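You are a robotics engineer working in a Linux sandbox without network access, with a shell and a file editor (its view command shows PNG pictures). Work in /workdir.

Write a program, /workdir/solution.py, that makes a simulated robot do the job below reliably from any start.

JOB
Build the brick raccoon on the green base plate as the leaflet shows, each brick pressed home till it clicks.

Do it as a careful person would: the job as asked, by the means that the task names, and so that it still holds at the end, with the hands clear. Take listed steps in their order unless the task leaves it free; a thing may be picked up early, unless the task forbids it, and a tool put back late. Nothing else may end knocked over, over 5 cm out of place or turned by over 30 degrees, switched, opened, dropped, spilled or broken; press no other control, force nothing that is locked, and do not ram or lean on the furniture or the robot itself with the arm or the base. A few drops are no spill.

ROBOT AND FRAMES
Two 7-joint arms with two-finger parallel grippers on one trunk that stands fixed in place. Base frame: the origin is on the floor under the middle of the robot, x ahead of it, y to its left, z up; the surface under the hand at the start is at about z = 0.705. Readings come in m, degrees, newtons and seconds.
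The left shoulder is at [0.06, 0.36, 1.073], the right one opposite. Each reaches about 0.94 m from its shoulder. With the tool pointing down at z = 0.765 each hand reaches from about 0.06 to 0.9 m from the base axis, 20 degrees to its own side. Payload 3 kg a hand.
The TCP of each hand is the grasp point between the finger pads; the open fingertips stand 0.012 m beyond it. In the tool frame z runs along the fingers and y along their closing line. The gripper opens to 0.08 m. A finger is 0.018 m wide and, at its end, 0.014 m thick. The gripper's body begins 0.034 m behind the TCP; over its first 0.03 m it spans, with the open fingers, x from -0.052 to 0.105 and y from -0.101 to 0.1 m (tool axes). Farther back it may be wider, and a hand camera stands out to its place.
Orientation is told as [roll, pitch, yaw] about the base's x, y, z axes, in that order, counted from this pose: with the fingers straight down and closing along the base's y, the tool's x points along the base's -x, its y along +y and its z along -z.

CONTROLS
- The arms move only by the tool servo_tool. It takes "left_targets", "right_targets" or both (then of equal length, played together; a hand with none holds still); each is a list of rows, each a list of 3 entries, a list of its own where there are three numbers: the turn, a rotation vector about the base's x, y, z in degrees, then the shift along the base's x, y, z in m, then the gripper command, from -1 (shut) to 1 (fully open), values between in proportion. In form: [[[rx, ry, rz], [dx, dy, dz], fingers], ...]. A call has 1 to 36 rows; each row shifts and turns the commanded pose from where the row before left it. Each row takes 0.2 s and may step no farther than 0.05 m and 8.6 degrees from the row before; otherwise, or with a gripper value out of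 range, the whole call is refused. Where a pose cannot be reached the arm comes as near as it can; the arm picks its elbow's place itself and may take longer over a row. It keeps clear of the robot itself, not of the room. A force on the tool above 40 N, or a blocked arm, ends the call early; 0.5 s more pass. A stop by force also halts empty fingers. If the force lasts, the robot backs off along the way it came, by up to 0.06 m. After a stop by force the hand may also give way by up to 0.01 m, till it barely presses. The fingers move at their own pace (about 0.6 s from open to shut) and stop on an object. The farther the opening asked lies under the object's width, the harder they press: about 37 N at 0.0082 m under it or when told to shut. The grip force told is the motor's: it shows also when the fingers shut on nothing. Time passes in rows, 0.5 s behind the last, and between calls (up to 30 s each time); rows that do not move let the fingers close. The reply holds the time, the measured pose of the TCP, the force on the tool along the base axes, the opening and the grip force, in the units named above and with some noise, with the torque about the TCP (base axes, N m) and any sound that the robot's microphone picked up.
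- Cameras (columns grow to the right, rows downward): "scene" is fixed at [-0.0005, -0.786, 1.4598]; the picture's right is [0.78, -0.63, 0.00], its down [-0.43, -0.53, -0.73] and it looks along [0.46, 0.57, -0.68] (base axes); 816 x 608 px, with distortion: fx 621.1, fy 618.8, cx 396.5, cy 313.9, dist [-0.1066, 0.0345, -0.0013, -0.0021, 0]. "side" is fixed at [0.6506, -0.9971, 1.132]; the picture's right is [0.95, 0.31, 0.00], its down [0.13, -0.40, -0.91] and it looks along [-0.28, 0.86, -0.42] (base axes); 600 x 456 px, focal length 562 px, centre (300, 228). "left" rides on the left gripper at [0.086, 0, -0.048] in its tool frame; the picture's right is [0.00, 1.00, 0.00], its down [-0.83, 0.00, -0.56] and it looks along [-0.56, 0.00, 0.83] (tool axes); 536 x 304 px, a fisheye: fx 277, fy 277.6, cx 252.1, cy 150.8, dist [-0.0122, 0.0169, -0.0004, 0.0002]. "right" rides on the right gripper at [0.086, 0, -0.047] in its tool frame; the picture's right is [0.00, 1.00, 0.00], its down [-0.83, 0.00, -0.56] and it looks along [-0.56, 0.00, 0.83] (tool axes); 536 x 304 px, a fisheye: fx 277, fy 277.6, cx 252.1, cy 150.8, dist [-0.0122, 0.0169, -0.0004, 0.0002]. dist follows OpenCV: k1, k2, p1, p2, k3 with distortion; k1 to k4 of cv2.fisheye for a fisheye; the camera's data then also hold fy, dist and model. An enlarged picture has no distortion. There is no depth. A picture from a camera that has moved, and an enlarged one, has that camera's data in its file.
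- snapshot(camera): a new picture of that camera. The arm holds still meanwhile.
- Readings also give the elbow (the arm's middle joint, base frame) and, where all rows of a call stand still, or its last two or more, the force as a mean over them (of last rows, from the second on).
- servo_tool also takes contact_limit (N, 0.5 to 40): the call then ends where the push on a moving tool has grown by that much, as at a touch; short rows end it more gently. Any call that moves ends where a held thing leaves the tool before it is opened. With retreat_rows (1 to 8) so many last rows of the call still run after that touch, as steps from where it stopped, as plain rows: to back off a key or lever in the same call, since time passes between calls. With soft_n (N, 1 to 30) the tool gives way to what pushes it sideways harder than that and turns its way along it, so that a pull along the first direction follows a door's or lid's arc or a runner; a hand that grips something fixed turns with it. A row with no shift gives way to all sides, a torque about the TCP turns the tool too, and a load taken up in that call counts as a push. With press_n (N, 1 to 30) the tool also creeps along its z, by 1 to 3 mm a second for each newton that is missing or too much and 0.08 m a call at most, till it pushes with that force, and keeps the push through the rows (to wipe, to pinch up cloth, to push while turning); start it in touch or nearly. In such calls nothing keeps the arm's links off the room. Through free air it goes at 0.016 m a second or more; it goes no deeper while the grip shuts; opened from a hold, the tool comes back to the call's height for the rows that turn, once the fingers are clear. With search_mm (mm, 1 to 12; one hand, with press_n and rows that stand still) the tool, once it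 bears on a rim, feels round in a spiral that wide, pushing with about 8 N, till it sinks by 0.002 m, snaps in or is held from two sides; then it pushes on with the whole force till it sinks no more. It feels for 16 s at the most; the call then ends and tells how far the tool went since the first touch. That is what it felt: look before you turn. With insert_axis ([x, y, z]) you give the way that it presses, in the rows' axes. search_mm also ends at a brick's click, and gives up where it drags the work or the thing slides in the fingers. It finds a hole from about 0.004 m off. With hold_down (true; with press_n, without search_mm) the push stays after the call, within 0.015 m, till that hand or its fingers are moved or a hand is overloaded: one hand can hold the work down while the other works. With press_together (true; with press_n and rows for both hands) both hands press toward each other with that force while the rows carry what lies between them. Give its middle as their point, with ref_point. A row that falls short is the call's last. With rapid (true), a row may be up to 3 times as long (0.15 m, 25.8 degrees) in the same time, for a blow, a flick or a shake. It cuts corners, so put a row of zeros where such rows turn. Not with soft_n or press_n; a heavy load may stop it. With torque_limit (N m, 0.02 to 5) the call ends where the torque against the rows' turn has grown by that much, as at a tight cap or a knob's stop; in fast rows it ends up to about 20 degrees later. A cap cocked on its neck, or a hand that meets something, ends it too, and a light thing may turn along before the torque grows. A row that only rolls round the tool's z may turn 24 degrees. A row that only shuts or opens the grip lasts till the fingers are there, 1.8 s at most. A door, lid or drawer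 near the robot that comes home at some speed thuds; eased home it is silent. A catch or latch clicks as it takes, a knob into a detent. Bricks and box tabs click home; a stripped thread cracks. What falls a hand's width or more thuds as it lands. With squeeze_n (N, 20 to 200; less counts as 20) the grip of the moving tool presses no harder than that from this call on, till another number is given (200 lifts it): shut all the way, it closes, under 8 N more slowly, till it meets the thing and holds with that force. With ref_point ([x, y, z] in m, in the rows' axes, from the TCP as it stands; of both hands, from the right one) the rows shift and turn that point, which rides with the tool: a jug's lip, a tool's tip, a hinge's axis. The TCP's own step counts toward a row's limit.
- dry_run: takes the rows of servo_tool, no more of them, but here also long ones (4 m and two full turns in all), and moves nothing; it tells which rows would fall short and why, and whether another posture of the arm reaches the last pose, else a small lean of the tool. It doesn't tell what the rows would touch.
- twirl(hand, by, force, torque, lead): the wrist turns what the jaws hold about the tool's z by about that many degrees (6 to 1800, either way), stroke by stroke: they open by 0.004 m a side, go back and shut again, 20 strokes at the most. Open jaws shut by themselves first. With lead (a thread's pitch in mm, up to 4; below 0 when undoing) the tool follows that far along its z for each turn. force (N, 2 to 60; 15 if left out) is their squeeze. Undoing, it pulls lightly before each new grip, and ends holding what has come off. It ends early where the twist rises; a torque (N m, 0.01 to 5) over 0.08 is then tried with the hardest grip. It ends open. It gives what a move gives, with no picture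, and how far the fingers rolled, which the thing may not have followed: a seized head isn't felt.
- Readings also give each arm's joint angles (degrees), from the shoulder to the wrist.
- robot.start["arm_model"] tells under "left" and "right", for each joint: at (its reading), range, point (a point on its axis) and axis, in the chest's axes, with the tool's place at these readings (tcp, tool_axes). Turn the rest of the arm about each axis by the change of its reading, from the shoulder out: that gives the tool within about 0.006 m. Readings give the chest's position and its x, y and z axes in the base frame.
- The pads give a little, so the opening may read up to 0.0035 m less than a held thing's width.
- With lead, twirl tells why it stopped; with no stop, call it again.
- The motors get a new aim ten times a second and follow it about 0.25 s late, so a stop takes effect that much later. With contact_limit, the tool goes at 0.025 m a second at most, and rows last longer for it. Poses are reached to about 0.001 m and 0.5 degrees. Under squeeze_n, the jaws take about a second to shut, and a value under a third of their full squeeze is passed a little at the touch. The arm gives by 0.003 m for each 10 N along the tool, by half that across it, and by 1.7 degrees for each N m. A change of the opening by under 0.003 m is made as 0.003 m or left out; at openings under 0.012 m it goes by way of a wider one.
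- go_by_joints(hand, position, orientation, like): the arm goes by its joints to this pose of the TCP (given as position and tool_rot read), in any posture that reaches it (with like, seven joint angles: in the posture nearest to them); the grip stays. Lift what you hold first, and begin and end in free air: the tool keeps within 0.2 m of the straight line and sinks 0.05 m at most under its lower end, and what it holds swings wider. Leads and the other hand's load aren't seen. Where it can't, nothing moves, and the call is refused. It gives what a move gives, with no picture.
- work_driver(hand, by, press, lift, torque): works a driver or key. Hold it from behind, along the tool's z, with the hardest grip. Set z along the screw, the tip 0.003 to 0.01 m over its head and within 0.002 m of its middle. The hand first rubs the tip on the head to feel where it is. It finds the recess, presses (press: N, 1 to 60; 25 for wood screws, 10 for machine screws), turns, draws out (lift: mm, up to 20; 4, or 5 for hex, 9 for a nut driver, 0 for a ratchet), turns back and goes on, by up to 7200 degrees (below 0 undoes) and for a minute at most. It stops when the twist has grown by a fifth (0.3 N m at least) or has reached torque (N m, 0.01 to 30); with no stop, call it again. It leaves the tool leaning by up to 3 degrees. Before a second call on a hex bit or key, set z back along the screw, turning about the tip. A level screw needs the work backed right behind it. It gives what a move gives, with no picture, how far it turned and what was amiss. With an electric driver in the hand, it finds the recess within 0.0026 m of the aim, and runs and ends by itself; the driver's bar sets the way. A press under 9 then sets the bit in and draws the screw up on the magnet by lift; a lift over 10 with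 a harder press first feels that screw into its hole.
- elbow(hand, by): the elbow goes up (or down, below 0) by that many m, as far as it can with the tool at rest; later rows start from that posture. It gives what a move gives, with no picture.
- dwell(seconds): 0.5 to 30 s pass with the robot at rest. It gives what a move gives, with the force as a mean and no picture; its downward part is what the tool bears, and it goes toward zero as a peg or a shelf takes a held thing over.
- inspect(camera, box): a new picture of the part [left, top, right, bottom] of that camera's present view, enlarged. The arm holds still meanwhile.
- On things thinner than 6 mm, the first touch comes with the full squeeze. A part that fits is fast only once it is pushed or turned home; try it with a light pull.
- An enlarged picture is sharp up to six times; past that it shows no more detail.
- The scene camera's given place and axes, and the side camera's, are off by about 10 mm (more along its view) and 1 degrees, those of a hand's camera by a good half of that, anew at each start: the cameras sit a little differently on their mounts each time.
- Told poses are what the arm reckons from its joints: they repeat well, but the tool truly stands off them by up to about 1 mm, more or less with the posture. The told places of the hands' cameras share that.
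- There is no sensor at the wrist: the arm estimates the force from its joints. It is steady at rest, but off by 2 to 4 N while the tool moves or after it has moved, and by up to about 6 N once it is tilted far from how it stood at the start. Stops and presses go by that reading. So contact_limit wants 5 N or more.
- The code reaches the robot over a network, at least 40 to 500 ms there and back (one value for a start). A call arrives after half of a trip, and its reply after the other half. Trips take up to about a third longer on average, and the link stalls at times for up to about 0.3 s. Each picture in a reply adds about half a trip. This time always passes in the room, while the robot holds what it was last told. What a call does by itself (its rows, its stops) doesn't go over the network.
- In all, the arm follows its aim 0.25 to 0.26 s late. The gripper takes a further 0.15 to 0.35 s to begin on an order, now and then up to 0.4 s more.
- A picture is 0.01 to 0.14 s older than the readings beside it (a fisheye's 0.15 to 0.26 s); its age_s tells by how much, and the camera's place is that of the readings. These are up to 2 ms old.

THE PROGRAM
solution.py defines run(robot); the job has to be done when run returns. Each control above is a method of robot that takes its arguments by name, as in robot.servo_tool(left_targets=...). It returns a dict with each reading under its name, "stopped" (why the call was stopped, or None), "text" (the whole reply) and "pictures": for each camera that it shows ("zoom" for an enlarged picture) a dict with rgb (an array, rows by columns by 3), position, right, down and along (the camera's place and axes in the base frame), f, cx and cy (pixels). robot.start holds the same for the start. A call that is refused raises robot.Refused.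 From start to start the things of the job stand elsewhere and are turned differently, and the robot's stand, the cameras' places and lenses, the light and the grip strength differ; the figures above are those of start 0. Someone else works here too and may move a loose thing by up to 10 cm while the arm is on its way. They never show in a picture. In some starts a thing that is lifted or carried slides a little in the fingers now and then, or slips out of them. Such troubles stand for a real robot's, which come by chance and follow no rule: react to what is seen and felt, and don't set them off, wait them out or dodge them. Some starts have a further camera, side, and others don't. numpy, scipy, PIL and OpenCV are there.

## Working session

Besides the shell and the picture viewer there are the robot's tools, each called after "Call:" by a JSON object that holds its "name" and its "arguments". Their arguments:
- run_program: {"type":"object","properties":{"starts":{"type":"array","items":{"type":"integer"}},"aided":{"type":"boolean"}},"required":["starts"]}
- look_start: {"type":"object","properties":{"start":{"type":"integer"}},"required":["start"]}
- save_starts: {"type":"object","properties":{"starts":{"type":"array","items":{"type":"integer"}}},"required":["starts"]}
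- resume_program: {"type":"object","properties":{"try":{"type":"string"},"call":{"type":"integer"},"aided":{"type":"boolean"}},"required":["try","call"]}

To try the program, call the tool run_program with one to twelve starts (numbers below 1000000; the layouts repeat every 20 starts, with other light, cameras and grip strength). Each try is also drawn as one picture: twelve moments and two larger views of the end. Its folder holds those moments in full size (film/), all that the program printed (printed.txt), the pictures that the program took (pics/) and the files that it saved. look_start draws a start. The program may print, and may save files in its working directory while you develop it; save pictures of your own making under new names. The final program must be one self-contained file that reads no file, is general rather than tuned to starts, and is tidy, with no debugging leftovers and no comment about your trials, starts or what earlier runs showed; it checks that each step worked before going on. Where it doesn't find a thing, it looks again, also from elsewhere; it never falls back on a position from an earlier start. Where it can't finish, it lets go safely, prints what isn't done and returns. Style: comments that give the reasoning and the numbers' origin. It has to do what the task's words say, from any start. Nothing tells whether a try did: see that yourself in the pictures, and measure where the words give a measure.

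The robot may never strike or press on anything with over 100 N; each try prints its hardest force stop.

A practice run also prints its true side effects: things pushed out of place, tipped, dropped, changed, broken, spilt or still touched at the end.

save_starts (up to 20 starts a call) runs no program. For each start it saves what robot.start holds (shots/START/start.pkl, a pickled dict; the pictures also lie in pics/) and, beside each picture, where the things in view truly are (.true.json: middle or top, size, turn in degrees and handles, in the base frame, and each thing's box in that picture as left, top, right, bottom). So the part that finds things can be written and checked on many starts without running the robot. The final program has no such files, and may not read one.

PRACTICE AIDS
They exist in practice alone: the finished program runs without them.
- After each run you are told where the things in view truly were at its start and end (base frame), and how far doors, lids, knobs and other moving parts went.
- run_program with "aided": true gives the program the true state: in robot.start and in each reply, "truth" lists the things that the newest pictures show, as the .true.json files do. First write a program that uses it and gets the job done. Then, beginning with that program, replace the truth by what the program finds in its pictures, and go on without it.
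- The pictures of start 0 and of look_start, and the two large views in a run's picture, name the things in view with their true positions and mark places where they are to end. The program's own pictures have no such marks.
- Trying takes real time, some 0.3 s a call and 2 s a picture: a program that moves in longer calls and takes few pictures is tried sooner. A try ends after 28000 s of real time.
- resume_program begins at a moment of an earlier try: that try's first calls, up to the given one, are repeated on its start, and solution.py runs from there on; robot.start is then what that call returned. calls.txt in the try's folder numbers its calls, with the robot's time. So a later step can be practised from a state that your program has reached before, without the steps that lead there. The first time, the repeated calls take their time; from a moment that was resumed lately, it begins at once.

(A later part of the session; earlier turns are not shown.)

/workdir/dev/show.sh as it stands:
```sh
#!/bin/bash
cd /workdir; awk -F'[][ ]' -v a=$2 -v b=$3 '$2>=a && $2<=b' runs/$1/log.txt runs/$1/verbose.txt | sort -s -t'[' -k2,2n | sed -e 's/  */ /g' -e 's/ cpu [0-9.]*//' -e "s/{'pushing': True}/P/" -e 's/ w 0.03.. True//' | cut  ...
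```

```bash
cd /workdir && dev/show.sh 023_start115 440 553 200 | grep -v "notice\|elbow" | sed -e 's/aim-tool \[[^]]*\]//' | cut -c1-150
```

```text
[440 902s] left 3 {'contact_limit': 8} tool [526.6 44.3 851.7]  [-0.09 -0.11 -0.12] F [-1.3 -0.1 0.9] w 0.031 True J 17
[441 902s] held q 0.84 [-0.41 -0.03 -0.42] mm rot [-0. -0. 0.04]
[441 902s] track {} ('q 0.76', '(0.5304 0.0596 0.7052 y77.0)', 'tilt', [0.11, 0.01], 'last 0.76')
[442 905s] left 2 {} tool [526.5 44.1 850.8]  [-0.09 -0.11 -0.1 ] F [-1.4 0.1 0.9] w 0.031 True J 17
[443 906s] left 2 {} tool [526.6 42.7 851. ]  [-0.09 -0.11 -0.1 ] F [-1. 0.3 0.7] w 0.031 True J 17
[444 907s] left 2 {} tool [526.5 42.7 850.9]  [ 0.08 0.05 -0.04] F [-0.6 0.5 0.9] w 0.031 True J 17
[445 908s] left 2 {} tool [526.3 43.5 850.6]  [ 0.16 0.1 -0.1 ] F [0.4 0.6 0.7] w 0.031 True J 17
[446 910s] left 3 P tool [526.8 43. 849. ]  [ 0.1 -0.02 0.25] F [-1. 0.8 9. ] w 0.031 True J 17
[447 911s] left 2 P tool [526.8 43. 848.9]  [0.22 0.06 0.25] F [-2.5 1.9 13.4] w 0.031 True J 17
[448 912s] left 2 P tool [526.9 43. 848.8]  [0.22 0.06 0.25] F [-3.8 2.8 17.6] w 0.031 True J 17
[449 914s] left 2 P tool [526.9 43. 848.7]  [0.24 0.15 0.25] F [-3.7 2.5 21.4] w 0.031 True J 17
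[450 915s] left 2 P tool [526.9 42.9 848.5]  [0.36 0.23 0.14] F [-5. 3.5 25.5] w 0.031 True J 17
[451 916s] left 2 P tool [526.9 42.9 848.4]  [0.41 0.42 0.14] F [-3.4 3.5 28.8] w 0.031 True J 17
[452 917s] left 2 P tool [526.9 42.8 848.3]  [0.41 0.42 0.14] F [-4. 4.3 31.5] w 0.031 True J 17
[453 918s] left 2 P tool [526.9 42.8 848.2]  [0.41 0.42 0.14] F [-4.7 4.6 33.2] w 0.031 True J 17
[454 921s] left 6 P tool [527. 42.6 848.1]  [0.24 0.15 0.25] F [-0.6 -0.6 6.6] w 0.031 True J 17
[455 922s] PRESS False taken 2x6 at (-0.3 0.4) 3.7|9 3.6|13 3.5|18 3.4|21 3.2|26 3.1|29 3.0|32 2.9|33 2.8|7 2.9|1 drift (-0.8 0.5)
[455 922s] left 2 P tool [526.8 42.5 848.2]  [-0.05 -0.19 0. ] F [-1. 0.8 1.2] w 0.031 True J 17
[456 923s] left 2 {} tool [526.9 42.5 848.2]  [-0.03 -0.13 0. ] F [-0.9 0.2 0.9] J 17
[457 925s] left 3 {} tool [527. 42.5 878.2]  [-0.02 -0.08 0. ] F [-0.2 -0.6 0.7] J 17
[458 925s] track {} ('q 0.59', '(0.5308 0.0595 0.7066 y76.7)', 'tilt', [0.51, -0.02], 'last 0.48')
[459 929s] left 6 {} tool [527. 44.5 870.3]  [0.05 0.19 0.24] F [ 0.4 -0.5 0.6] w 0.0 True J 17
[460 930s] left 4 P tool [527.1 44.2 865.4]  [-0.07 0.12 -0.12] F [-0.5 -0.2 6.1] w 0.0 True J 17
[461 932s] left 2 P tool [527.4 44. 865.3]  [-0.07 0.12 -0.12] F [-3. 2.6 11.1] w 0.0 True J 17
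[462 933s] left 2 P tool [527.4 44. 865.3]  [ 0.05 0.19 -0.12] F [-1.5 3.6 14.6] w 0.0 True J 17
[463 934s] left 2 P tool [527.5 44. 865.3]  [ 0.05 0.19 -0.12] F [-2.9 4.6 19. ] w 0.0 True J 17
[464 935s] left 2 P tool [527.5 44. 865.3]  [ 0.14 0.17 -0.12] F [-3. 4.3 24.8] w 0.0 True J 17
[465 936s] left 2 P tool [527.5 44. 865.3]  [ 0.14 0.17 -0.12] F [-4.3 5.3 29. ] w 0.0 True J 17
[466 938s] left 2 P tool [527.5 43.9 865.3]  [ 0.17 0.27 -0.12] F [-5.1 5.7 31. ] w 0.0 True J 17
[467 939s] left 2 P tool [527.5 43.8 862.7]  [ 0.05 0.19 -0.12] F [-3.7 4.3 27.8] w 0.0 True J 18
[468 941s] PRESS True taken None at (0.3 -0.1) 3.2|6 3.1|11 3.1|15 3.1|19 3.1|25 3.1|29 3.1|31 0.5|28 0.6|1 drift (0.0 0.2)
[468 941s] left 4 P tool [527.3 43.9 862.8]  [-0.02 -0.1 -0. ] F [-0.2 -0.1 0.6] w 0.0 True J 18
[469 942s] THUMB step 8: grey 2x6 at stud -1 True
[469 942s] left 2 {} tool [527.2 43.8 874.1]  [-0.01 -0.06 -0. ] F [-1.2 -0.1 0.4] w 0.0 True J 18
[470 942s] track {} ('q 0.80', '(0.5307 0.0586 0.7051 y76.7)', 'tilt', [0.09, 0.13], 'last 0.84')
[470 942s] finish True joined 18 built 18 
[470 942s] == FILL step 9: black slope at stud -3
[470 942s] PLAN step 9: black slope at stud -3 -> ('left', 'black', 'slope', '(0.4837 0.3842 0.7090 y-93.6)', 'grip', [0.0, 0.0, 19.5], 'open 41', 'co
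[471 950s] left 28 {} tool [484.2 384.5 819.2]  [ 0. 0.06 -0.02] F [ 0.9 0.7 -0.4] w 0.0412 True J 18
[473 952s] PLAN step 9: black slope at stud -3 -> ('left', 'black', 'slope', '(0.4831 0.3851 0.7091 y-93.6)', 'grip', [0.0, 0.0, 19.5], 'open 41', 'co
[474 958s] left 5 {} tool [483.3 385.4 754.3]  [ 0. 0.06 -0.01] F [ 0.7 0.2 -0.5] w 0.0412 True J 18
[476 962s] left 2 {'contact_limit': 9} tool [482.9 385.6 728.4]  [ 0. 0.06 -0.01] F [0.6 1.2 0.9] w 0.0412 True J 18
[477 963s] pick True w 0.031
[477 963s] left 2 {} tool [482.9 385.5 728.5]  [ 0. 0.04 -0. ] F [0.6 1.1 0.9] w 0.031 True J 18
[478 970s] left 27 {} tool [519.1 10.7 894.6]  [-0. 0. 0.03] F [-0.1 0.3 0.3] w 0.031 True J 18
[479 970s] held q 0.80 [ 0.79 0.32 -0.46] mm rot [-0. -0. 0.]
[479 970s] track {} ('q 0.92', '(0.5311 0.0587 0.7051 y76.8)', 'tilt', [0.08, 0.1], 'last 0.92')
[480 973s] left 3 {'contact_limit': 8} tool [519.3 10.7 872.1]  [0. 0. 0.12] F [-0.6 0.3 0.4] w 0.031 True J 18
[481 973s] held q 0.86 [ 0.5 0.22 -0.91] mm rot [-0. -4.12 0.01]
[481 973s] track {} ('q 0.93', '(0.5312 0.0584 0.7052 y76.7)', 'tilt', [0.04, 0.14], 'last 0.92')
[482 976s] left 2 {} tool [519. 10.2 869.8]  [ 0.02 -0. 0.09] F [-0.6 0.1 1.7] w 0.031 True J 18
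[483 977s] left 2 {} tool [519.3 10.3 869.8]  [ 0.02 -0. 0.03] F [-0.5 0.3 1.4] w 0.031 True J 18
[484 978s] left 2 {} tool [519.3 10.3 869.8]  [ 0.02 -0. 0.03] F [-0.6 0.3 1.4] w 0.031 True J 18
[485 980s] left 2 {} tool [519.3 10.3 869.8]  [ 0.02 -0. 0.03] F [-0.6 0.2 1.4] w 0.031 True J 18
[486 981s] left 3 P tool [519.9 10.1 869.8]  [ 0.22 -0.05 0.14] F [-2.2 2.6 13.8] w 0.031 True J 18
[487 982s] PRESS False BLOCKED slope at (0.0 0.3) 5.7|14 5.8|2 drift (-0.0 0.4)
[487 982s] left 2 P tool [520. 10. 869.9]  [-0.19 0.05 -0.1 ] F [-0.5 0.7 1.6] w 0.031 True J 18
[488 984s] left 2 {} tool [520. 9.9 870.7]  [ 0.02 -0. 0.03] F [-0.7 0.9 1.4] w 0.031 True J 18
[489 984s] held q 0.83 [ 0.04 -0.15 0.09] mm rot [-0. 0. 0.01]
[489 984s] track {} ('q 0.91', '(0.5311 0.0583 0.7050 y76.8)', 'tilt', [0.04, 0.07], 'last 0.89')
[490 986s] left 2 {} tool [520.1 10.2 869.8]  [ 0.02 -0. -0.27] F [-0.6 0.6 1.7] w 0.031 True J 18
[491 987s] left 2 {} tool [519.3 9.4 869.7]  [ 0.02 -0. 0.12] F [-0.9 0.5 1.4] w 0.031 True J 18
[492 989s] left 3 P tool [519.2 9.3 867.1]  [0.17 0.17 0.1 ] F [-0.7 0.2 6.9] w 0.031 True J 18
[493 990s] left 2 P tool [519.2 9.3 866.7]  [0.07 0.19 0.1 ] F [-2.1 1.2 11.3] w 0.031 True J 18
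[494 991s] left 2 P tool [519.2 9.3 865.6]  [0.14 0.07 0.09] F [-2.6 1.8 13.1] w 0.031 True J 18
[495 993s] left 2 P tool [519.3 9.3 865.6]  [0.14 0.07 0.09] F [-4.1 3.3 17.8] w 0.031 True J 18
[496 994s] left 2 P tool [519.3 9.2 865.5]  [0.34 0.03 0.09] F [-3.6 3.3 23.3] w 0.031 True J 18
[497 995s] left 2 P tool [519.3 9.2 865.4]  [0.44 0. 0.09] F [-4.9 4.7 27.8] w 0.031 True J 18
[498 996s] left 2 P tool [519.4 9.2 865.3]  [0.56 0.08 0.1 ] F [-5.7 5.6 30.2] w 0.031 True J 18
[499 998s] left 2 P tool [519.5 9.1 865.3]  [0.56 0.08 0.1 ] F [-6.3 6.1 32.1] w 0.031 True J 18
[500 999s] left 2 P tool [519.7 9.3 864.9]  [0.7 0.25 0.11] F [-4.9 4.7 33.3] w 0.031 True J 18
[501 1001s] left 6 P tool [519.6 9.3 864.9]  [0.5 0.3 0.11] F [ 0.3 -0.6 3.7] w 0.031 True J 18
[502 1002s] PRESS False taken slope at (-0.2 -0.1) 3.2|7 2.8|11 1.7|13 1.7|18 1.6|23 1.5|28 1.4|30 1.4|32 1.0|33 1.0|4 1.0|4 drift (-0.1 0.2)
[502 1002s] left 2 P tool [519.5 9.5 864.9]  [-0.1 0.02 -0. ] F [-0.4 0.3 4.4] w 0.031 True J 18
[503 1004s] left 2 {} tool [519.4 9.5 864.9]  [-0.06 0.01 -0. ] F [-0.4 0.3 1.3] J 18
[504 1006s] left 3 {} tool [519.2 9.7 894.7]  [-0.04 0.01 -0. ] F [-0.1 0.9 -1.1] J 18
[505 1006s] track {} ('q 0.79', '(0.5308 0.0586 0.7052 y76.6)', 'tilt', [0.2, 0.13], 'last 0.39')
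[506 1010s] left 6 {} tool [518.2 4.4 889.2]  [-0.02 -0.06 -0.08] F [0.1 0. 0.5] w 0.0 True J 18
[507 1011s] left 4 P tool [517.7 5.1 882.2]  [-0.02 -0.1 -0.13] F [-0.2 -0.9 2.2] w 0.0 True J 18
[508 1012s] left 2 P tool [517.8 5. 882.2]  [-0.12 -0.07 -0.13] F [-1.7 0.7 6.6] w 0.0 True J 18
[509 1014s] left 2 P tool [517.9 4.9 882.1]  [-0.1 0.02 -0.13] F [-2.6 1.6 10.7] w 0.0 True J 18
[510 1015s] left 2 P tool [518.2 4.7 882.1]  [-0.1 0.02 -0.13] F [-3.6 2.3 14.8] w 0.0 True J 18
[511 1016s] left 2 P tool [518. 4.4 882. ]  [ 0.02 0.1 -0.13] F [-3.5 1.9 18.4] w 0.0 True J 18
[512 1017s] left 2 P tool [518. 4.3 881.9]  [-0.03 0.31 -0.13] F [-3.7 4.6 24.6] w 0.0 True J 18
[513 1019s] left 2 P tool [518.1 4.3 881.8]  [ 0.09 0.39 -0.13] F [-3.1 3.7 28. ] w 0.0 True J 18
[514 1020s] left 2 P tool [518.1 4.3 881.8]  [ 0.09 0.39 -0.13] F [-3.8 4.4 30.5] w 0.0 True J 18
[515 1021s] left 2 P tool [518.2 4.3 881.7]  [ 0.09 0.39 -0.13] F [-4.5 4.9 32.6] w 0.0 True J 18
[516 1022s] servo left 2 {} pos [0.5183, 0.004, 0.8815] F [-1.0, 0.1, 2.9] w 0.0101 heard: click, pop, pop, pop | stops so far: 1, the hardest at 40 N
[516 1022s] left 2 P tool [518.3 4. 881.5]  [0. 0. 0.] F [-1. 0.1 2.9] w 0.0101 False J 16
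[517 1024s] PRESS True taken None at (0.8 -0.2) 0.8|2 0.8|7 0.7|11 0.7|15 0.6|18 0.5|25 0.4|28 0.4|30 0.3|33 0.1|3 0.3|1 drift (-0.2 0.4)
[517 1024s] left 2 P tool [518.1 3.9 881.7]  [-0. 0. 0.] F [-0.5 -0.1 0.8] w 0.0 True J 16
[518 1025s] THUMB step 9: black slope at stud -3 False
[518 1025s] left 2 {} tool [518.6 4.3 893.2]  [ 0.01 0.06 -0. ] F [-0.8 -0.5 -0.1] w 0.0 True J 16
[519 1025s] track {} ('q 0.86', '(0.5328 0.0575 0.7056 y77.5)', 'tilt', [0.74, 0.19], 'last 0.80')
[520 1028s] left 6 {} tool [521. 3. 889.]  [-0.13 0.03 -0.11] F [ 0.2 -0.5 0.7] w 0.0 True J 16
[521 1030s] left 4 P tool [520.8 3.1 881.7]  [-0.2 0.04 -0.17] F [-0.6 0.1 2.2] w 0.0 True J 16
[522 1031s] left 2 P tool [521. 3. 881.6]  [-0.2 0.04 -0.17] F [-2. 1.4 7.8] w 0.0003 True J 16
[523 1032s] left 2 P tool [521.1 2.9 881.6]  [-0.2 0.04 -0.17] F [-3.2 2.3 12.1] w 0.0003 True J 16
[524 1034s] left 2 P tool [521.1 2.9 881.6]  [-0.05 0.22 -0.17] F [-2.8 1.6 15.8] w 0.0003 True J 16
[525 1035s] left 2 P tool [521.2 2.9 881.5]  [-0.05 0.22 -0.17] F [-4. 2.6 19.9] w 0.0003 True J 16
[526 1036s] left 2 P tool [521.2 2.8 881.5]  [-0.05 0.22 -0.17] F [-5.3 3.7 24.3] w 0.0003 True J 16
[527 1037s] left 2 P tool [521.3 2.8 881.5]  [ 0.06 0.29 -0.17] F [-4.3 2.4 27.8] w 0.0003 True J 16
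[528 1039s] left 2 P tool [521.5 2.5 881.5]  [ 0.06 0.29 -0.17] F [-5.1 3.1 29.9] w 0.0003 True J 16
[529 1040s] left 2 P tool [521.5 2.4 881.4]  [ 0.18 0.37 -0.17] F [-6.4 4.3 34.2] w 0.0003 True J 16
[530 1042s] left 7 P tool [521.1 2.7 881.7]  [-0.2 0.04 -0.17] F [-0.7 0.1 1.7] w 0.0 True J 16
[531 1043s] PRESS False taken None at (0.2 0.3) 0.3|2 0.2|8 0.2|12 0.2|16 0.1|20 0.1|24 0.1|28 0.1|30 -0.0|34 0.3|2 0.4|1 drift (-0.2 0.6)
[531 1043s] left 2 P tool [521.2 2.5 881.8]  [-0. 0. -0.] F [-0.7 0.1 1.4] w 0.0 True J 16
[532 1045s] THUMB step 9: black slope at stud -3 False
[532 1045s] finish True joined 16 built 19 DOUBT
[532 1045s] left 2 {} tool [520.9 2.8 893.8]  [-0. 0. -0.07] F [-0.7 -0.5 0.7] w 0.0 True J 16
[533 1047s] left 6 {} tool [521. 2.7 889.3]  [-0.13 0.03 -0.11] F [-0.1 -0.1 1. ] w 0.0 True J 16
[534 1048s] left 4 P tool [520.5 3. 881.7]  [-0.2 0.04 -0.17] F [-0.6 0.4 1.7] w 0.0 True J 16
[535 1050s] left 2 P tool [521.3 2.4 881.6]  [-0.2 0.04 0.23] F [-1.9 2.4 7.2] w 0.0003 True J 16
[536 1051s] left 2 P tool [521.5 2.3 881.6]  [-0.1 0.02 0.23] F [-3.3 3.1 11.6] w 0.0003 True J 16
[537 1052s] left 2 P tool [521.5 2.3 881.6]  [-0.08 0.12 0.33] F [-2.9 2.3 15.1] w 0.0003 True J 16
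[538 1053s] left 2 P tool [521.6 2.3 881.5]  [-0.05 0.22 0.33] F [-4.1 3.4 19.4] w 0.0003 True J 16
[539 1054s] left 2 P tool [521.7 2.3 881.5]  [0.04 0.2 0.23] F [-5.2 4.5 23.7] w 0.0003 True J 16
[540 1056s] left 2 P tool [521.7 2.2 881.5]  [0.07 0.29 0.23] F [-4.5 3.4 27.3] w 0.0003 True J 16
[541 1057s] left 2 P tool [521.7 2.2 881.5]  [0.16 0.27 0.23] F [-5.9 4.5 31.5] w 0.0003 True J 16
[542 1058s] left 2 P tool [521.8 2.2 881.5]  [0.16 0.27 0.23] F [-6.4 5. 33.7] w 0.0003 True J 16
[543 1060s] left 7 P tool [521.5 2.5 881.7]  [-0.1 0.02 0.33] F [ 0.1 -0.5 3.4] w 0.0 True J 16
[544 1062s] PRESS False taken None at (-0.3 0.7) 0.3|2 0.2|7 0.2|12 0.2|15 0.1|19 0.1|24 0.1|27 0.1|32 0.1|34 0.3|3 0.4|1 drift (-0.7 1.6)
[544 1062s] left 2 P tool [522.1 1.8 881.8]  [-0.1 0.02 -0. ] F [-0.3 1.1 0.9] w 0.0 True J 16
[545 1063s] THUMB step 9: black slope at stud -3 False
[545 1063s] left 2 {} tool [522. 2. 893.6]  [ 0. -0. -0.07] F [ 0.1 -0.3 -0.5] w 0.0 True J 16
[546 1065s] left 7 {} tool [529.4 41.7 869.8]  [-0.13 0.03 0.22] F [0.2 0. 0.7] w 0.0 True J 16
[547 1067s] left 4 P tool [529.4 41.8 863.7]  [ 0.08 -0.12 0.03] F [-0.7 1.3 4. ] w 0.0 True J 16
[548 1068s] left 2 P tool [529.6 41.7 863.7]  [-0.02 -0.1 0.03] F [-2.5 1.7 10.4] w 0.0003 True J 16
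[549 1069s] left 2 P tool [529.8 41.7 863.7]  [-0.12 -0.08 0.03] F [-3.7 2.6 14.7] w 0.0006 True J 16
[550 1071s] left 2 P tool [529.6 41.7 863.6]  [-0.1 0.02 0.03] F [-2.1 2.8 18.2] w 0.0003 True J 16
[551 1072s] servo left 2 {} pos [0.5299, 0.0425, 0.8632] F [-2.6, 4.4, 22.3] w 0.0006 heard: click | stops so far: 1, the hardest at 40 N
[551 1072s] left 2 P tool [529.9 42.5 863.2]  [-0.1 0.02 0.03] F [-2.6 4.4 22.3] w 0.0006 True J 17
[552 1073s] PRESS True taken None at (-0.1 0.3) 1.5|4 1.5|10 1.5|15 1.4|18 1.0|22 1.1|2 drift (0.8 0.2)
[552 1073s] left 3 P tool [529.7 42.6 863.3]  [ 0.17 -0.14 0. ] F [-0.5 0.2 2.5] w 0.0 True J 17
[553 1075s] THUMB step 8: grey 2x6 at stud -1 True
[553 1075s] THUMB step 7: black 2x2 at stud +1 False
[553 1075s] THUMB step 7: black 2x2 at stud -3 False
[553 1075s] THUMB step 7: grey 2x2 at stud -1 False
[553 1075s] THUMB step 6: white 2x6 at stud -1 False
[553 1075s] THUMB step 5: black slope at stud +4 False
[553 1075s] THUMB step 5: grey slope at stud +1 False
[553 1075s] THUMB step 5: grey slope at stud -3 False
[553 1075s] THUMB step 5: white 2x2 at stud -1 False
[553 1075s] THUMB step 4: grey 2x2 at stud +4 False
[553 1075s] THUMB step 4: grey 2x2 at stud +1 False
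[553 1075s] THUMB step 4: grey 2x2 at stud -3 False
[553 1075s] THUMB step 4: white 2x2 at stud -1 False
[553 1075s] THUMB step 3: black 2x2 at stud +4 False
[553 1075s] THUMB step 3: grey 2x6 at stud -1 False
[553 1075s] THUMB step 2: grey 2x2 at stud +4 False
[553 1075s] THUMB step 2: black 2x3 at stud +1 False
[553 1075s] THUMB step 2: black 2x3 at stud -3 False
[553 1075s] FIRM done 17 19
[553 1075s] == FILL step 9: black slope at stud +1
[553 1075s] PLAN step 9: black slope at stud +1 -> ('left', 'black', 'slope', '(0.5558 0.4258 0.7090 y-50.6)', 'grip', [0.0, 0.0, 19.5], 'open 41', 'c
[553 1075s] left 2 {} tool [529.6 42. 875. ]  [ 0.11 -0.09 0. ] F [-0.2 0.2 1.3] w 0.0 True J 17
```

```bash
cd /workdir && ls && wc -l src/*.py && cat src/60_build.py
```

```text
dev
mk.sh
pics
runs
shots
solution.py
src
start0
view
  129 src/10_geometry.py
   29 src/12_raccoon.py
  196 src/20_vision.py
  115 src/22_search.py
  169 src/24_bricks.py
   76 src/26_table.py
  148 src/30_scene.py
  187 src/40_arm.py
  226 src/50_plan.py
  479 src/60_build.py
 1754 total


# Where a brick is tried, along the tool's x and y, if it lands on top of the studs. It finds its way onto them
# from about 0.8 mm off, and the pictures are least sure along x, toward the camera.
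NUDGES = sorted(lattice(2.8 * MM, 1.4 * MM, step=0.7 * MM), key=lambda shift: norm(shift * [1, 1.5, 0]))
SEATED = 2 * MM         # a brick that is on its studs but not yet home stands 2.7 to 3.5 mm high
HARDEST = 33.0          # newtons; at 40 the robot stops the arm, and a little before that the pads start to slide


# What a push came to: whether the brick clicked, whether the studs have at least taken it, and where the TCP was
# at the first touch.
Push = collections.namedtuple("Push", "clicked taken touch")


class Stuck(Exception):
    """The job can't go on."""


def held_pose(view, arm, shape, expected, blockers):
    """Fit of the brick in the fingers. It can have slid along the pads and turned about the closing line only."""
    model, axes = MODELS[shape], arm.tool[:3, :3]
    starts = [spun(expected, a, axes[:, 1], arm.tool[:3, 3]) for a in (0, -4, 4, -8, 8, -13, 13, -19, 19, -26, 26)]
    found = EdgeMaps(view, arm.tool[:3, 3], 0.45 * MM).best(model, starts, lattice(12 * MM, 0, 10 * MM, MM) @ axes.T, 3, blockers)
    fits = [fit_model(model, start, [view], [3 * MM, 0.7 * MM, 3 * MM, 0.1, 3, 0.2], axes, blockers=blockers)
            for start in [expected] + [T for _, T in found]]
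    # On a long brick, a fit one stud off is nearly as good; the grip as it was last seen has the benefit of the doubt.
    turned = max(fits, key=lambda fit: fit.quality - 5 * norm(fit.pose[:3, 3] - expected[:3, 3]))
    # A picture tells the turn to 0.7 degrees only, so the known turn stands unless it fits clearly worse.
    start = pose(carry(turned.pose, model.middle) - expected[:3, :3] @ model.middle, expected[:3, :3])
    same = fit_model(model, start, [view], [3 * MM, 0.7 * MM, 3 * MM, 0.1, 0.03, 0.2], axes, blockers=blockers)
    return same if same.quality > turned.quality - 0.08 else turned


class Builder:
    """Does the job: looks the table over, then fetches and presses brick after brick."""

    def __init__(self, robot):
        self.link = Link(robot)
        self.arms = [Arm(self.link, "left"), Arm(self.link, "right")]
        self.active = None
        self.scene = self.planner = None
        self.move = None        # the move under way
        self.held = None        # its brick while that is in the hand, with its pose in the tool frame
        self.sightings = 0      # how many pictures have shown it so
        self.fresh = []         # the bricks seen from close by since anything was last touched
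        self.hanging = False    # whether the last picture showed the building lifted by the held brick

    # Moving about

    def park(self, arm):
        rest = tool_pose((0.42, arm.sign * 0.5, 1.05))
        if self.planner:
            arm.follow(self.planner.route(arm, rest, self.load()))
        else:
            arm.go(rest)
        if arm.wound_up:
            arm.unwind()
        arm.raise_elbow()

    def load(self):
        """Points of the held brick in the tool frame."""
        return carry(self.held.pose, self.held.solid.hull) if self.held else np.zeros((0, 3))

    def travel(self, arm, goal, opening=None, rest=1):
        """Go to a pose over all that is in the way. Only one arm is over the work at a time."""
        if self.active not in (None, arm):
            self.park(self.active)
        self.active = arm
        arm.opening = arm.opening if opening is None else opening
        arrived = arm.follow(self.planner.route(arm, goal, self.load()) + [goal] * rest)
        if not arrived and arm.wound_up:
            self.park(arm)
            arrived = arm.follow(self.planner.route(arm, goal, self.load()) + [goal] * rest)
        arm.raise_elbow()
        return arrived

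    def rise(self, arm, by):
        return arm.go(pose(by * UP) @ arm.aim, pace=0.025)

    # Looking

    def overlook(self, arm, point, radius=0.23):
        """A view from 0.36 m above. With the hand pitched by 20 degrees, the camera looks nearly straight down."""
        goal = arm.drawn_in(tool_pose((point[0] + 0.02, point[1], self.scene.table + 0.305), 0, 20))
        self.travel(arm, goal, None if self.held else WIDEST, rest=2)
        return Colours(arm.look(np.append(point[:2], self.scene.table), radius))

    def find_plate(self):
        """A first place for the plate, from the left hand sweeping the middle of the table."""
        arm, table = self.arms[0], 0.705
        self.active = arm
        for x, y in ((0.62, 0.0), (0.55, 0.0), (0.62, 0.2), (0.6, -0.15), (0.42, 0.0)):
            arm.go(arm.drawn_in(tool_pose((x - 0.12, y + 0.1, 1.03), 0, 5)), rest=2)
            fit = find_bare_plate(arm.look(np.array([x, y, table]), 0.27), table)
            if fit:
                return pose(np.append(fit.pose[:2, 3], table), yaw=yaw_of(fit.pose))
        raise Stuck("the green plate was not found")

    def calibrate(self, arm):
        """Find how the arm's camera sits on its hand, from four slanted views of the bare plate."""
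        for _ in range(3):
            plate, views, plates = self.scene.plate[:3, 3], [], []
            for yaw, pitch, roll in ((0, 0, 20), (-45, 12, 0), (0, 0, -20), (45, -12, 0)):
                tool = tool_pose((0, 0, 0), arm.bearing(plate) / 2 + yaw, pitch, roll)
                camera = tool @ arm.mount
                self.travel(arm, arm.drawn_in(pose(plate - 0.23 * camera[:3, 2] - camera[:3, 3]) @ tool), rest=2)
                view = arm.look(plate, 0.115)
                fit = find_bare_plate(view, self.scene.table)
                if fit:
                    views.append(view)
                    plates.append(fit.pose)
            if len(views) == 4:
                correction, found, miss = solve_mount(views, plates)
                if miss < 0.6 * MM:
                    arm.correction, self.scene.plate = correction, found
                    return found[2, 3]
            # The views disagree: the plate may have been moved meanwhile.
            fit = find_bare_plate(self.overlook(arm, plate).view, self.scene.table)
            if fit:
                self.scene.plate = pose(np.append(fit.pose[:2, 3], self.scene.table), yaw=yaw_of(fit.pose))
        raise Stuck(f"the {arm.side} camera could not be calibrated on the plate")

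    def survey(self):
        """Calibrate the cameras and find the plate, the trays, the bricks and what else stands on the table."""
        self.park(self.arms[1])
        scene = self.scene = Scene(self.find_plate())
        self.planner = Planner(scene, self.arms)
        levels, above, behind = [], [], []
        for arm in self.arms:
            levels.append(self.calibrate(arm))
            plate = scene.plate[:3, 3]
            for y in (0.09, 0.3, 0.51):
                above.append((self.overlook(arm, plate + [-0.09, arm.sign * y, 0]), arm.fingers()))
            self.travel(arm, arm.drawn_in(tool_pose((plate[0] + 0.02, plate[1] + arm.sign * 0.25, 1.05))), rest=2)
            behind.append((Colours(arm.look(plate + [0.15, arm.sign * 0.25, 0], 0.33)), arm.fingers()))
        scene.table = scene.plate[2, 3] = np.mean(levels)
        scene.trays = find_trays([colours for colours, _ in above], plate - [0.05, 0, 0], scene.table)
        for colours, fingers in above:
            scene.notice(colours, fingers, lambda points: scene.work_area(points, 0.045))
        known = scene.parts() + [(brick.solid, brick.pose) for brick in scene.loose]
        scene.set_clutter(find_clutter([(colours, known + fingers) for colours, fingers in above + behind],
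                                       plate * [1, 0, 1], scene.table))
        self.planner.face()
        if scene.missing():
            self.search()

    def arm_for(self, point):
        """The arm that is at work if it can look down on the point, or else the one on that side."""
        over = tool_pose((point[0], point[1], self.scene.table + 0.2))
        if self.active and self.active.slack(over) > 0.02 and self.active.sign * point[1] > -0.2:
            return self.active
        return self.arms[int(point[1] < 0)]

    def search(self, around=None):
        """Look for the missing bricks: first around a point, then all over the table."""
        scene = self.scene
        rows = [np.mean([T[0, 3] for T in scene.trays] or [scene.plate[0, 3]]) + x for x in (-0.06, 0.06)]
        points = [np.array([x, y, scene.table]) for x in rows for y in (0.0, 0.28, 0.55, -0.28, -0.55)]
        if around is not None:
            points = [around] + sorted(points, key=lambda point: norm(point - around))
        for point in points:
            arm = self.arm_for(point)
            colours = self.overlook(arm, point, 0.2)
            if norm((point - scene.plate[:3, 3])[:2]) < 0.15:
                scene.track(colours, arm.fingers()) or scene.track(colours, arm.fingers(), wide=True)
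            scene.notice(colours, arm.fingers(), lambda points: scene.work_area(points, 0.07))
            if not scene.missing():
                return

    def examine(self, move):
        """Look at the move's brick and its neighbours from 0.1 m above, with the hand turned as it will grip."""
        arm, brick, scene = move.arm, move.brick, self.scene
        if arm.wound_up and arm is self.active:
            self.park(arm)
        over = pose(0.09 * UP) @ brick.pose @ move.grip.pose
        points = carry(over, hand_points(WIDEST))
        while clearance(points, scene.boxes()) < 0.01:
            over, points = pose(0.01 * UP) @ over, points + 0.01 * UP
        self.travel(arm, over, move.opening, rest=2)
        colours = Colours(arm.look(brick.middle, brick.solid.high[0] + 0.065))
        seen, _ = scene.notice(colours, arm.fingers(), lambda points: np.linalg.norm(points - brick.middle, axis=-1) < 0.075)
        self.fresh += seen
        if not any(other.overlaps(brick) for other in seen):
            if brick in scene.loose:
                scene.loose.remove(brick)
            self.search(brick.middle)

    def find_building(self, arm):
        """Find the plate again after it was moved."""
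        plate = self.scene.plate[:3, 3]
        for shift in ((-0.03, 0, 0), (-0.08, 0.08, 0), (0.03, -0.08, 0)):
            colours = self.overlook(arm, plate + shift, 0.2)
            fit = self.scene.track(colours, self.in_the_way(arm)) or self.scene.track(colours, self.in_the_way(arm), wide=True)
            if fit:
                return fit
        raise Stuck("the plate was not found again")

    def in_the_way(self, arm):
        return arm.fingers() + ([(self.held.solid, arm.tool @ self.held.pose)] if self.held else [])

    # Handling

    def holding(self, move):
        """The pads give, so the opening reads up to 3.5 mm less than the brick's width."""
        return -4 * MM < move.arm.width - move.grip.width < 1.5 * MM

    def pick(self, move):
        arm, brick = move.arm, move.brick
        tool = brick.pose @ move.grip.pose
        above = pose((brick.pose[2, 3] + 0.033 + TIP - tool[2, 3]) * UP) @ tool
        self.fresh = []
        if not (self.travel(arm, above, move.opening) and arm.go(tool, contact_limit=9)):
            self.rise(arm, 0.04)
            return False
        arm.go(arm.aim, opening=SHUT, rest=1)
        if not self.holding(move):
            arm.go(arm.aim, opening=move.opening, rest=1)
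            self.rise(arm, 0.04)
            return False
        self.scene.loose.remove(brick)
        # The pads have turned the brick square to them and centred it; its lean about the closing line has stayed.
        lean = turn_vector(inverse(arm.tool)[:3, :3] @ tool[:3, :3])[1]
        brick.pose = pose(axes=turn((0, 1, 0), lean)) @ inverse(move.grip.pose)
        self.move, self.held, self.sightings = move, brick, 0
        return True

    def let_go(self, move):
        arm = move.arm
        arm.go(arm.aim, opening=move.grip.width + RELEASE, rest=1)
        self.held, self.hanging = None, False

    def lost(self, move):
        """The brick has slipped out; it will lie somewhere below."""
        self.held = None
        move.arm.opening = WIDEST
        self.search(move.arm.tool[:3, 3])

    def sight(self, arm):
        """A view that takes in the held brick and what is under it: all from 12 to 66 degrees off the tool's axis."""
        return Colours(arm.look(carry(arm.tool, (0.01, 0, 0.045)), 0.06))

    def measure_grip(self, arm, view):
        """Update the held brick's pose in the fingers; False if it can't be made out."""
        brick = self.held
        fit = held_pose(view, arm, brick.shape, arm.tool @ brick.pose, arm.fingers())
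        if fit.quality < 0.5:
            return False
        # One picture tells the pose to about 0.4 mm. Unless the brick has slid, the mean of all counts.
        seen = inverse(arm.tool) @ fit.pose
        apart = np.linalg.norm(carry(seen, brick.solid.corners) - carry(brick.pose, brick.solid.corners), axis=1).max()
        self.sightings = self.sightings + 1 if apart < 1.8 * MM else 1
        brick.pose = blend(brick.pose, seen, 1 / min(self.sightings, 3))
        return True

    def set_down(self, move):
        """Put the held brick on the move's free spot."""
        arm, brick = move.arm, self.held
        self.travel(arm, pose(0.035 * UP) @ move.goal @ inverse(brick.pose), rest=2)
        if self.holding(move):
            self.measure_grip(arm, self.sight(arm).view)
            arm.go(pose(0.3 * MM * UP) @ move.goal @ inverse(brick.pose), contact_limit=8)
        if not self.holding(move):
            return self.lost(move)
        self.let_go(move)
        self.rise(arm, 0.03)
        brick.pose, brick.quality = move.goal, 0.0
        self.scene.loose.append(brick)

    def put_aside(self, move):
        """Put the held brick down wherever it can be taken anew."""
        arm, brick = move.arm, self.held
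        over = Brick(brick.shape, arm.tool @ brick.pose, 1, 0, 0)
        held = Move(arm, over, move.grip._replace(pose=inverse(brick.pose)), move.opening, 0)
        detour = self.planner.shift(over, self.planner.stays_handy, [held])
        if detour is None:
            raise Stuck("no free spot to put a brick down on")
        self.set_down(detour)

    # Building

    def take_aim(self, arm, seat, colours):
        """From a picture: the pose of the TCP with the held brick in its seat, or None if the building isn't there."""
        scene = self.scene
        fit = scene.track(colours, self.in_the_way(arm))
        if not fit:
            return None
        self.hanging = fit.pose[2, 3] > scene.table + 2.3 * MM
        # Brick and building are fitted in one picture, so most of the camera's error drops out between them.
        plate = scene.plate.copy()
        plate[2, 3] = scene.table if self.hanging else np.clip(fit.pose[2, 3], scene.table - MM, scene.table + MM)
        plate[:2, 3] = (carry(fit.pose, seat[:3, 3]) - plate[:3, :3] @ seat[:3, 3])[:2]
        return plate @ seat @ inverse(self.held.pose)

    def fit_to_press(self, move, tool):
        """Whether the brick still sits well in the fingers, and they will stay clear of the studs below."""
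        grip = inverse(self.held.pose)
        room = clearance(carry(tool, hand_points(move.grip.width + RELEASE)), self.scene.boxes())
        return room > 0.8 * MM and 4 * MM < grip[2, 3] - TIP < 12.5 * MM and norm(grip[:2, 3]) < 6 * MM and -grip[2, 2] > 0.993

    def place(self, move):
        """Bring the held brick to its slot and press it home. False if it has to be fetched anew."""
        arm, slot, scene = move.arm, move.slot, self.scene
        seat = inverse(scene.plate) @ move.goal
        away = sum(np.sign(slot.pose[0, 3] - other.pose[0, 3]) for other in scene.built
                   if other.step == slot.step and abs(other.pose[0, 3] - slot.pose[0, 3]) < 2.5 * PITCH)
        studs = sum(other.studs_under(slot) for other in scene.built) or 4 * slot.solid.high[:2].prod() / PITCH ** 2
        low, missed, unclear = False, [], 0
        for _ in range(30):
            if not low:
                self.travel(arm, pose(HOVER * UP) @ scene.plate @ seat @ inverse(self.held.pose))
            if not self.holding(move):
                self.lost(move)
                return False
            colours = self.sight(arm)
            unclear = 0 if self.measure_grip(arm, colours.view) else unclear + 1
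            tool = self.take_aim(arm, seat, colours)
            hanging = bool(missed) and self.hanging
            if not hanging and (tool is None or norm((tool - arm.tool)[:2, 3]) > 5 * MM):
                if low:
                    self.rise(arm, HOVER)
                elif tool is None:
                    self.find_building(arm)
                low = False
                continue
            if not hanging and (unclear > 1 or not self.fit_to_press(move, tool)):
                self.put_aside(move)
                return False
            # On the way down the brick keeps 1.2 mm off a neighbour, so as not to land on its edge.
            beside = pose(1.2 * MM * away * scene.plate[:3, 0]) @ tool
            if not low:
                low = arm.go(pose((HOVER - 3 * MM) * UP) @ beside, pose(7 * MM * UP) @ beside, contact_limit=8)
                continue
            if hanging:
                # The studs had taken the brick after all, so it goes straight down from here.
                push = self.press(arm, pose(np.append(arm.tool[:2, 3], tool[2, 3]), arm.tool[:3, :3]))._replace(taken=True)
            else:
                tool = blend(tool, beside, 0.15)
                nudge = next((shift for shift in NUDGES if all(norm(shift - miss) > 0.45 * MM for miss in missed)), NUDGES[0])
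                arm.home_in(pose(5.5 * MM * UP) @ tool @ pose(nudge), 0.3 * MM, 4)
                # Each stud takes about 2.5 N to go in.
                push = self.press(arm, tool @ pose(nudge), 11 + 3.2 * studs + 2 * len(missed))
            if push.taken and self.finish(move, seat, push.clicked):
                return True
            missed.append(carry(inverse(tool), push.touch) * [1, 1, 0])
            arm.go(pose(7 * MM * UP) @ beside)
        raise Stuck(f"could not seat {slot}")

    def press(self, arm, tool, enough=HARDEST):
        """Push toward the pose that the tool has with the brick home, a few newtons more each call, and ease off.

        It ends at the click, or at `enough` newtons if the brick has not given way by then.
        """
        # Under load the arm gives away from its shoulder too, the more the lower it works.
        inward = unit((arm.shoulder - tool[:3, 3]) * [1, 1, 0]) * 0.7 * (arm.shoulder[2] - tool[2, 3])
        idle, clicks, touch = arm.force[2], self.link.sounds["click"], None

        def push(depth):
            load = max(0.0, depth + (arm.tool - tool)[2, 3] - 4 * MM)
            going = arm.go(pose(load * inward - depth * UP) @ tool, pushing=True, pace=3 * MM)
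            gap = (arm.tool - tool)[2, 3]
            # A click while the brick is still high comes from a joint farther down.
            return going, gap, self.link.sounds["click"] > clicks and gap < SEATED

        depth = 0.0
        while True:
            going, gap, clicked = push(depth)
            force = arm.force[2]
            if touch is None and force - idle > 4:
                touch = arm.tool[:3, 3]
            sunk = 0.0 if touch is None else touch[2] - arm.tool[2, 3]
            taken = gap < SEATED or gap < 3.8 * MM and sunk > 0.45 * MM
            if clicked or not going or not -SEATED < gap < 5.5 * MM or force > HARDEST or force - idle > enough and not taken:
                break
            depth += (2.2 if force < 26 else 1.2) * MM      # the arm is a spring of about 2 N a millimetre
        if not clicked and gap < 5.5 * MM:
            _, gap, clicked = push(max(0.0, -gap))      # it may yet give way, and the hand must not pull it up then
        arm.go(arm.tool, pushing=True, pace=6 * MM)
        return Push(clicked, taken or gap < SEATED, arm.tool[:3, 3] if touch is None else touch)

    def thumb(self, slot):
        """Push on a brick's studs with the shut fingertips till it clicks; a long one goes in easier end by end."""
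        for offset in (0, -1.5, 1.5, -2, 2, 0) if slot.shape == "2x6" else (0,):
            choice = self.planner.thumb(slot, offset * PITCH, self.active)
            if choice and self.travel(choice[0], pose(8 * MM * UP) @ choice[1], SHUT, rest=3):
                joined = self.link.joined
                self.press(*choice)
                self.rise(choice[0], 0.012)
                if self.link.joined > joined:
                    return True
        return False

    def shows_home(self, fit):
        """Whether a fit bears the newest brick out. At home over half of its edges match, 3 mm higher under a third."""
        return fit is not None and fit.of(fit.part == len(self.scene.built)) > 0.4

    def finish(self, move, seat, clicked):
        """Let go of a brick that the studs have taken and see it home. If that fails, take hold of it again."""
        arm, brick, scene = move.arm, self.held, self.scene
        self.let_go(move)
        self.rise(arm, 0.03)
        scene.count_built(len(scene.built) + 1)
        for _ in range(2):
            home = self.shows_home(scene.track(self.sight(self.active), self.active.fingers()))
            if home and clicked:
                return True
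            clicked = self.thumb(move.slot) or clicked
        if home or clicked and self.shows_home(self.find_building(self.active)):
            return True
        if clicked:
            raise Stuck(f"{move.slot} clicked but is not seen in its place")
        scene.count_built(len(scene.built) - 1)
        tool = pose(4 * MM * UP) @ scene.plate @ seat @ move.grip.pose
        self.travel(arm, pose(0.03 * UP) @ tool, move.grip.width + RELEASE)
        arm.go(tool, contact_limit=9)
        arm.go(arm.aim, opening=SHUT)
        brick.pose = inverse(move.grip.pose)
        self.held, self.sightings = brick, 0
        return False

    def firm_up(self):
        """A joint has come loose: push on each brick that is free from above, newest first, till all have clicked."""
        for slot in self.scene.built[::-1]:
            if self.link.joined < len(self.scene.built):
                self.thumb(slot)

    def fill(self, slot):
        searches = 0
        for _ in range(24):
            move = self.planner.next_move(slot)
            if move is None:
                searches += 1
                if searches > 2:
                    raise Stuck(f"no brick within reach for {slot}")
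                self.search()
            elif move.brick not in self.fresh:
                self.examine(move)
            elif self.pick(move):
                if not move.slot:
                    self.set_down(move)
                elif self.place(move):
                    return
        raise Stuck(f"too many tries for {slot}")

    def build(self):
        unheard = 0
        for slot in RACCOON[len(self.scene.built):]:
            self.fill(slot)
            if len(self.scene.built) - self.link.joined > (0 if slot is RACCOON[-1] else unheard):
                self.firm_up()
            unheard = len(self.scene.built) - self.link.joined
        if unheard > 0:
            raise Stuck("a joint has not clicked")

    def withdraw(self):
        """Let go of what is still held, without a fall, and take the hands away from the work."""
        arm = self.active
        if self.held and self.hanging:
            arm.go(pose(-8 * MM * UP) @ arm.aim, contact_limit=6)
        elif self.held:
            with contextlib.suppress(Stuck):
                self.put_aside(self.move)
        if self.held:
            arm.go(pose(np.append(arm.aim[:2, 3], self.scene.table), arm.aim[:3, :3]), contact_limit=6)
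            self.let_go(self.move)
            self.rise(arm, 0.03)
        self.park(arm)


def run(robot):
    builder = Builder(robot)
    try:
        builder.survey()
        builder.build()
        print("The raccoon is built; all its bricks have clicked.")
    except (Stuck, robot.Refused) as reason:
        built = builder.scene.built if builder.scene else []
        print(f"Not finished: {reason}.", *(f"Not built: {slot}." for slot in RACCOON if slot not in built), sep="\n")
    with contextlib.suppress(Stuck, robot.Refused):
        builder.withdraw()
```

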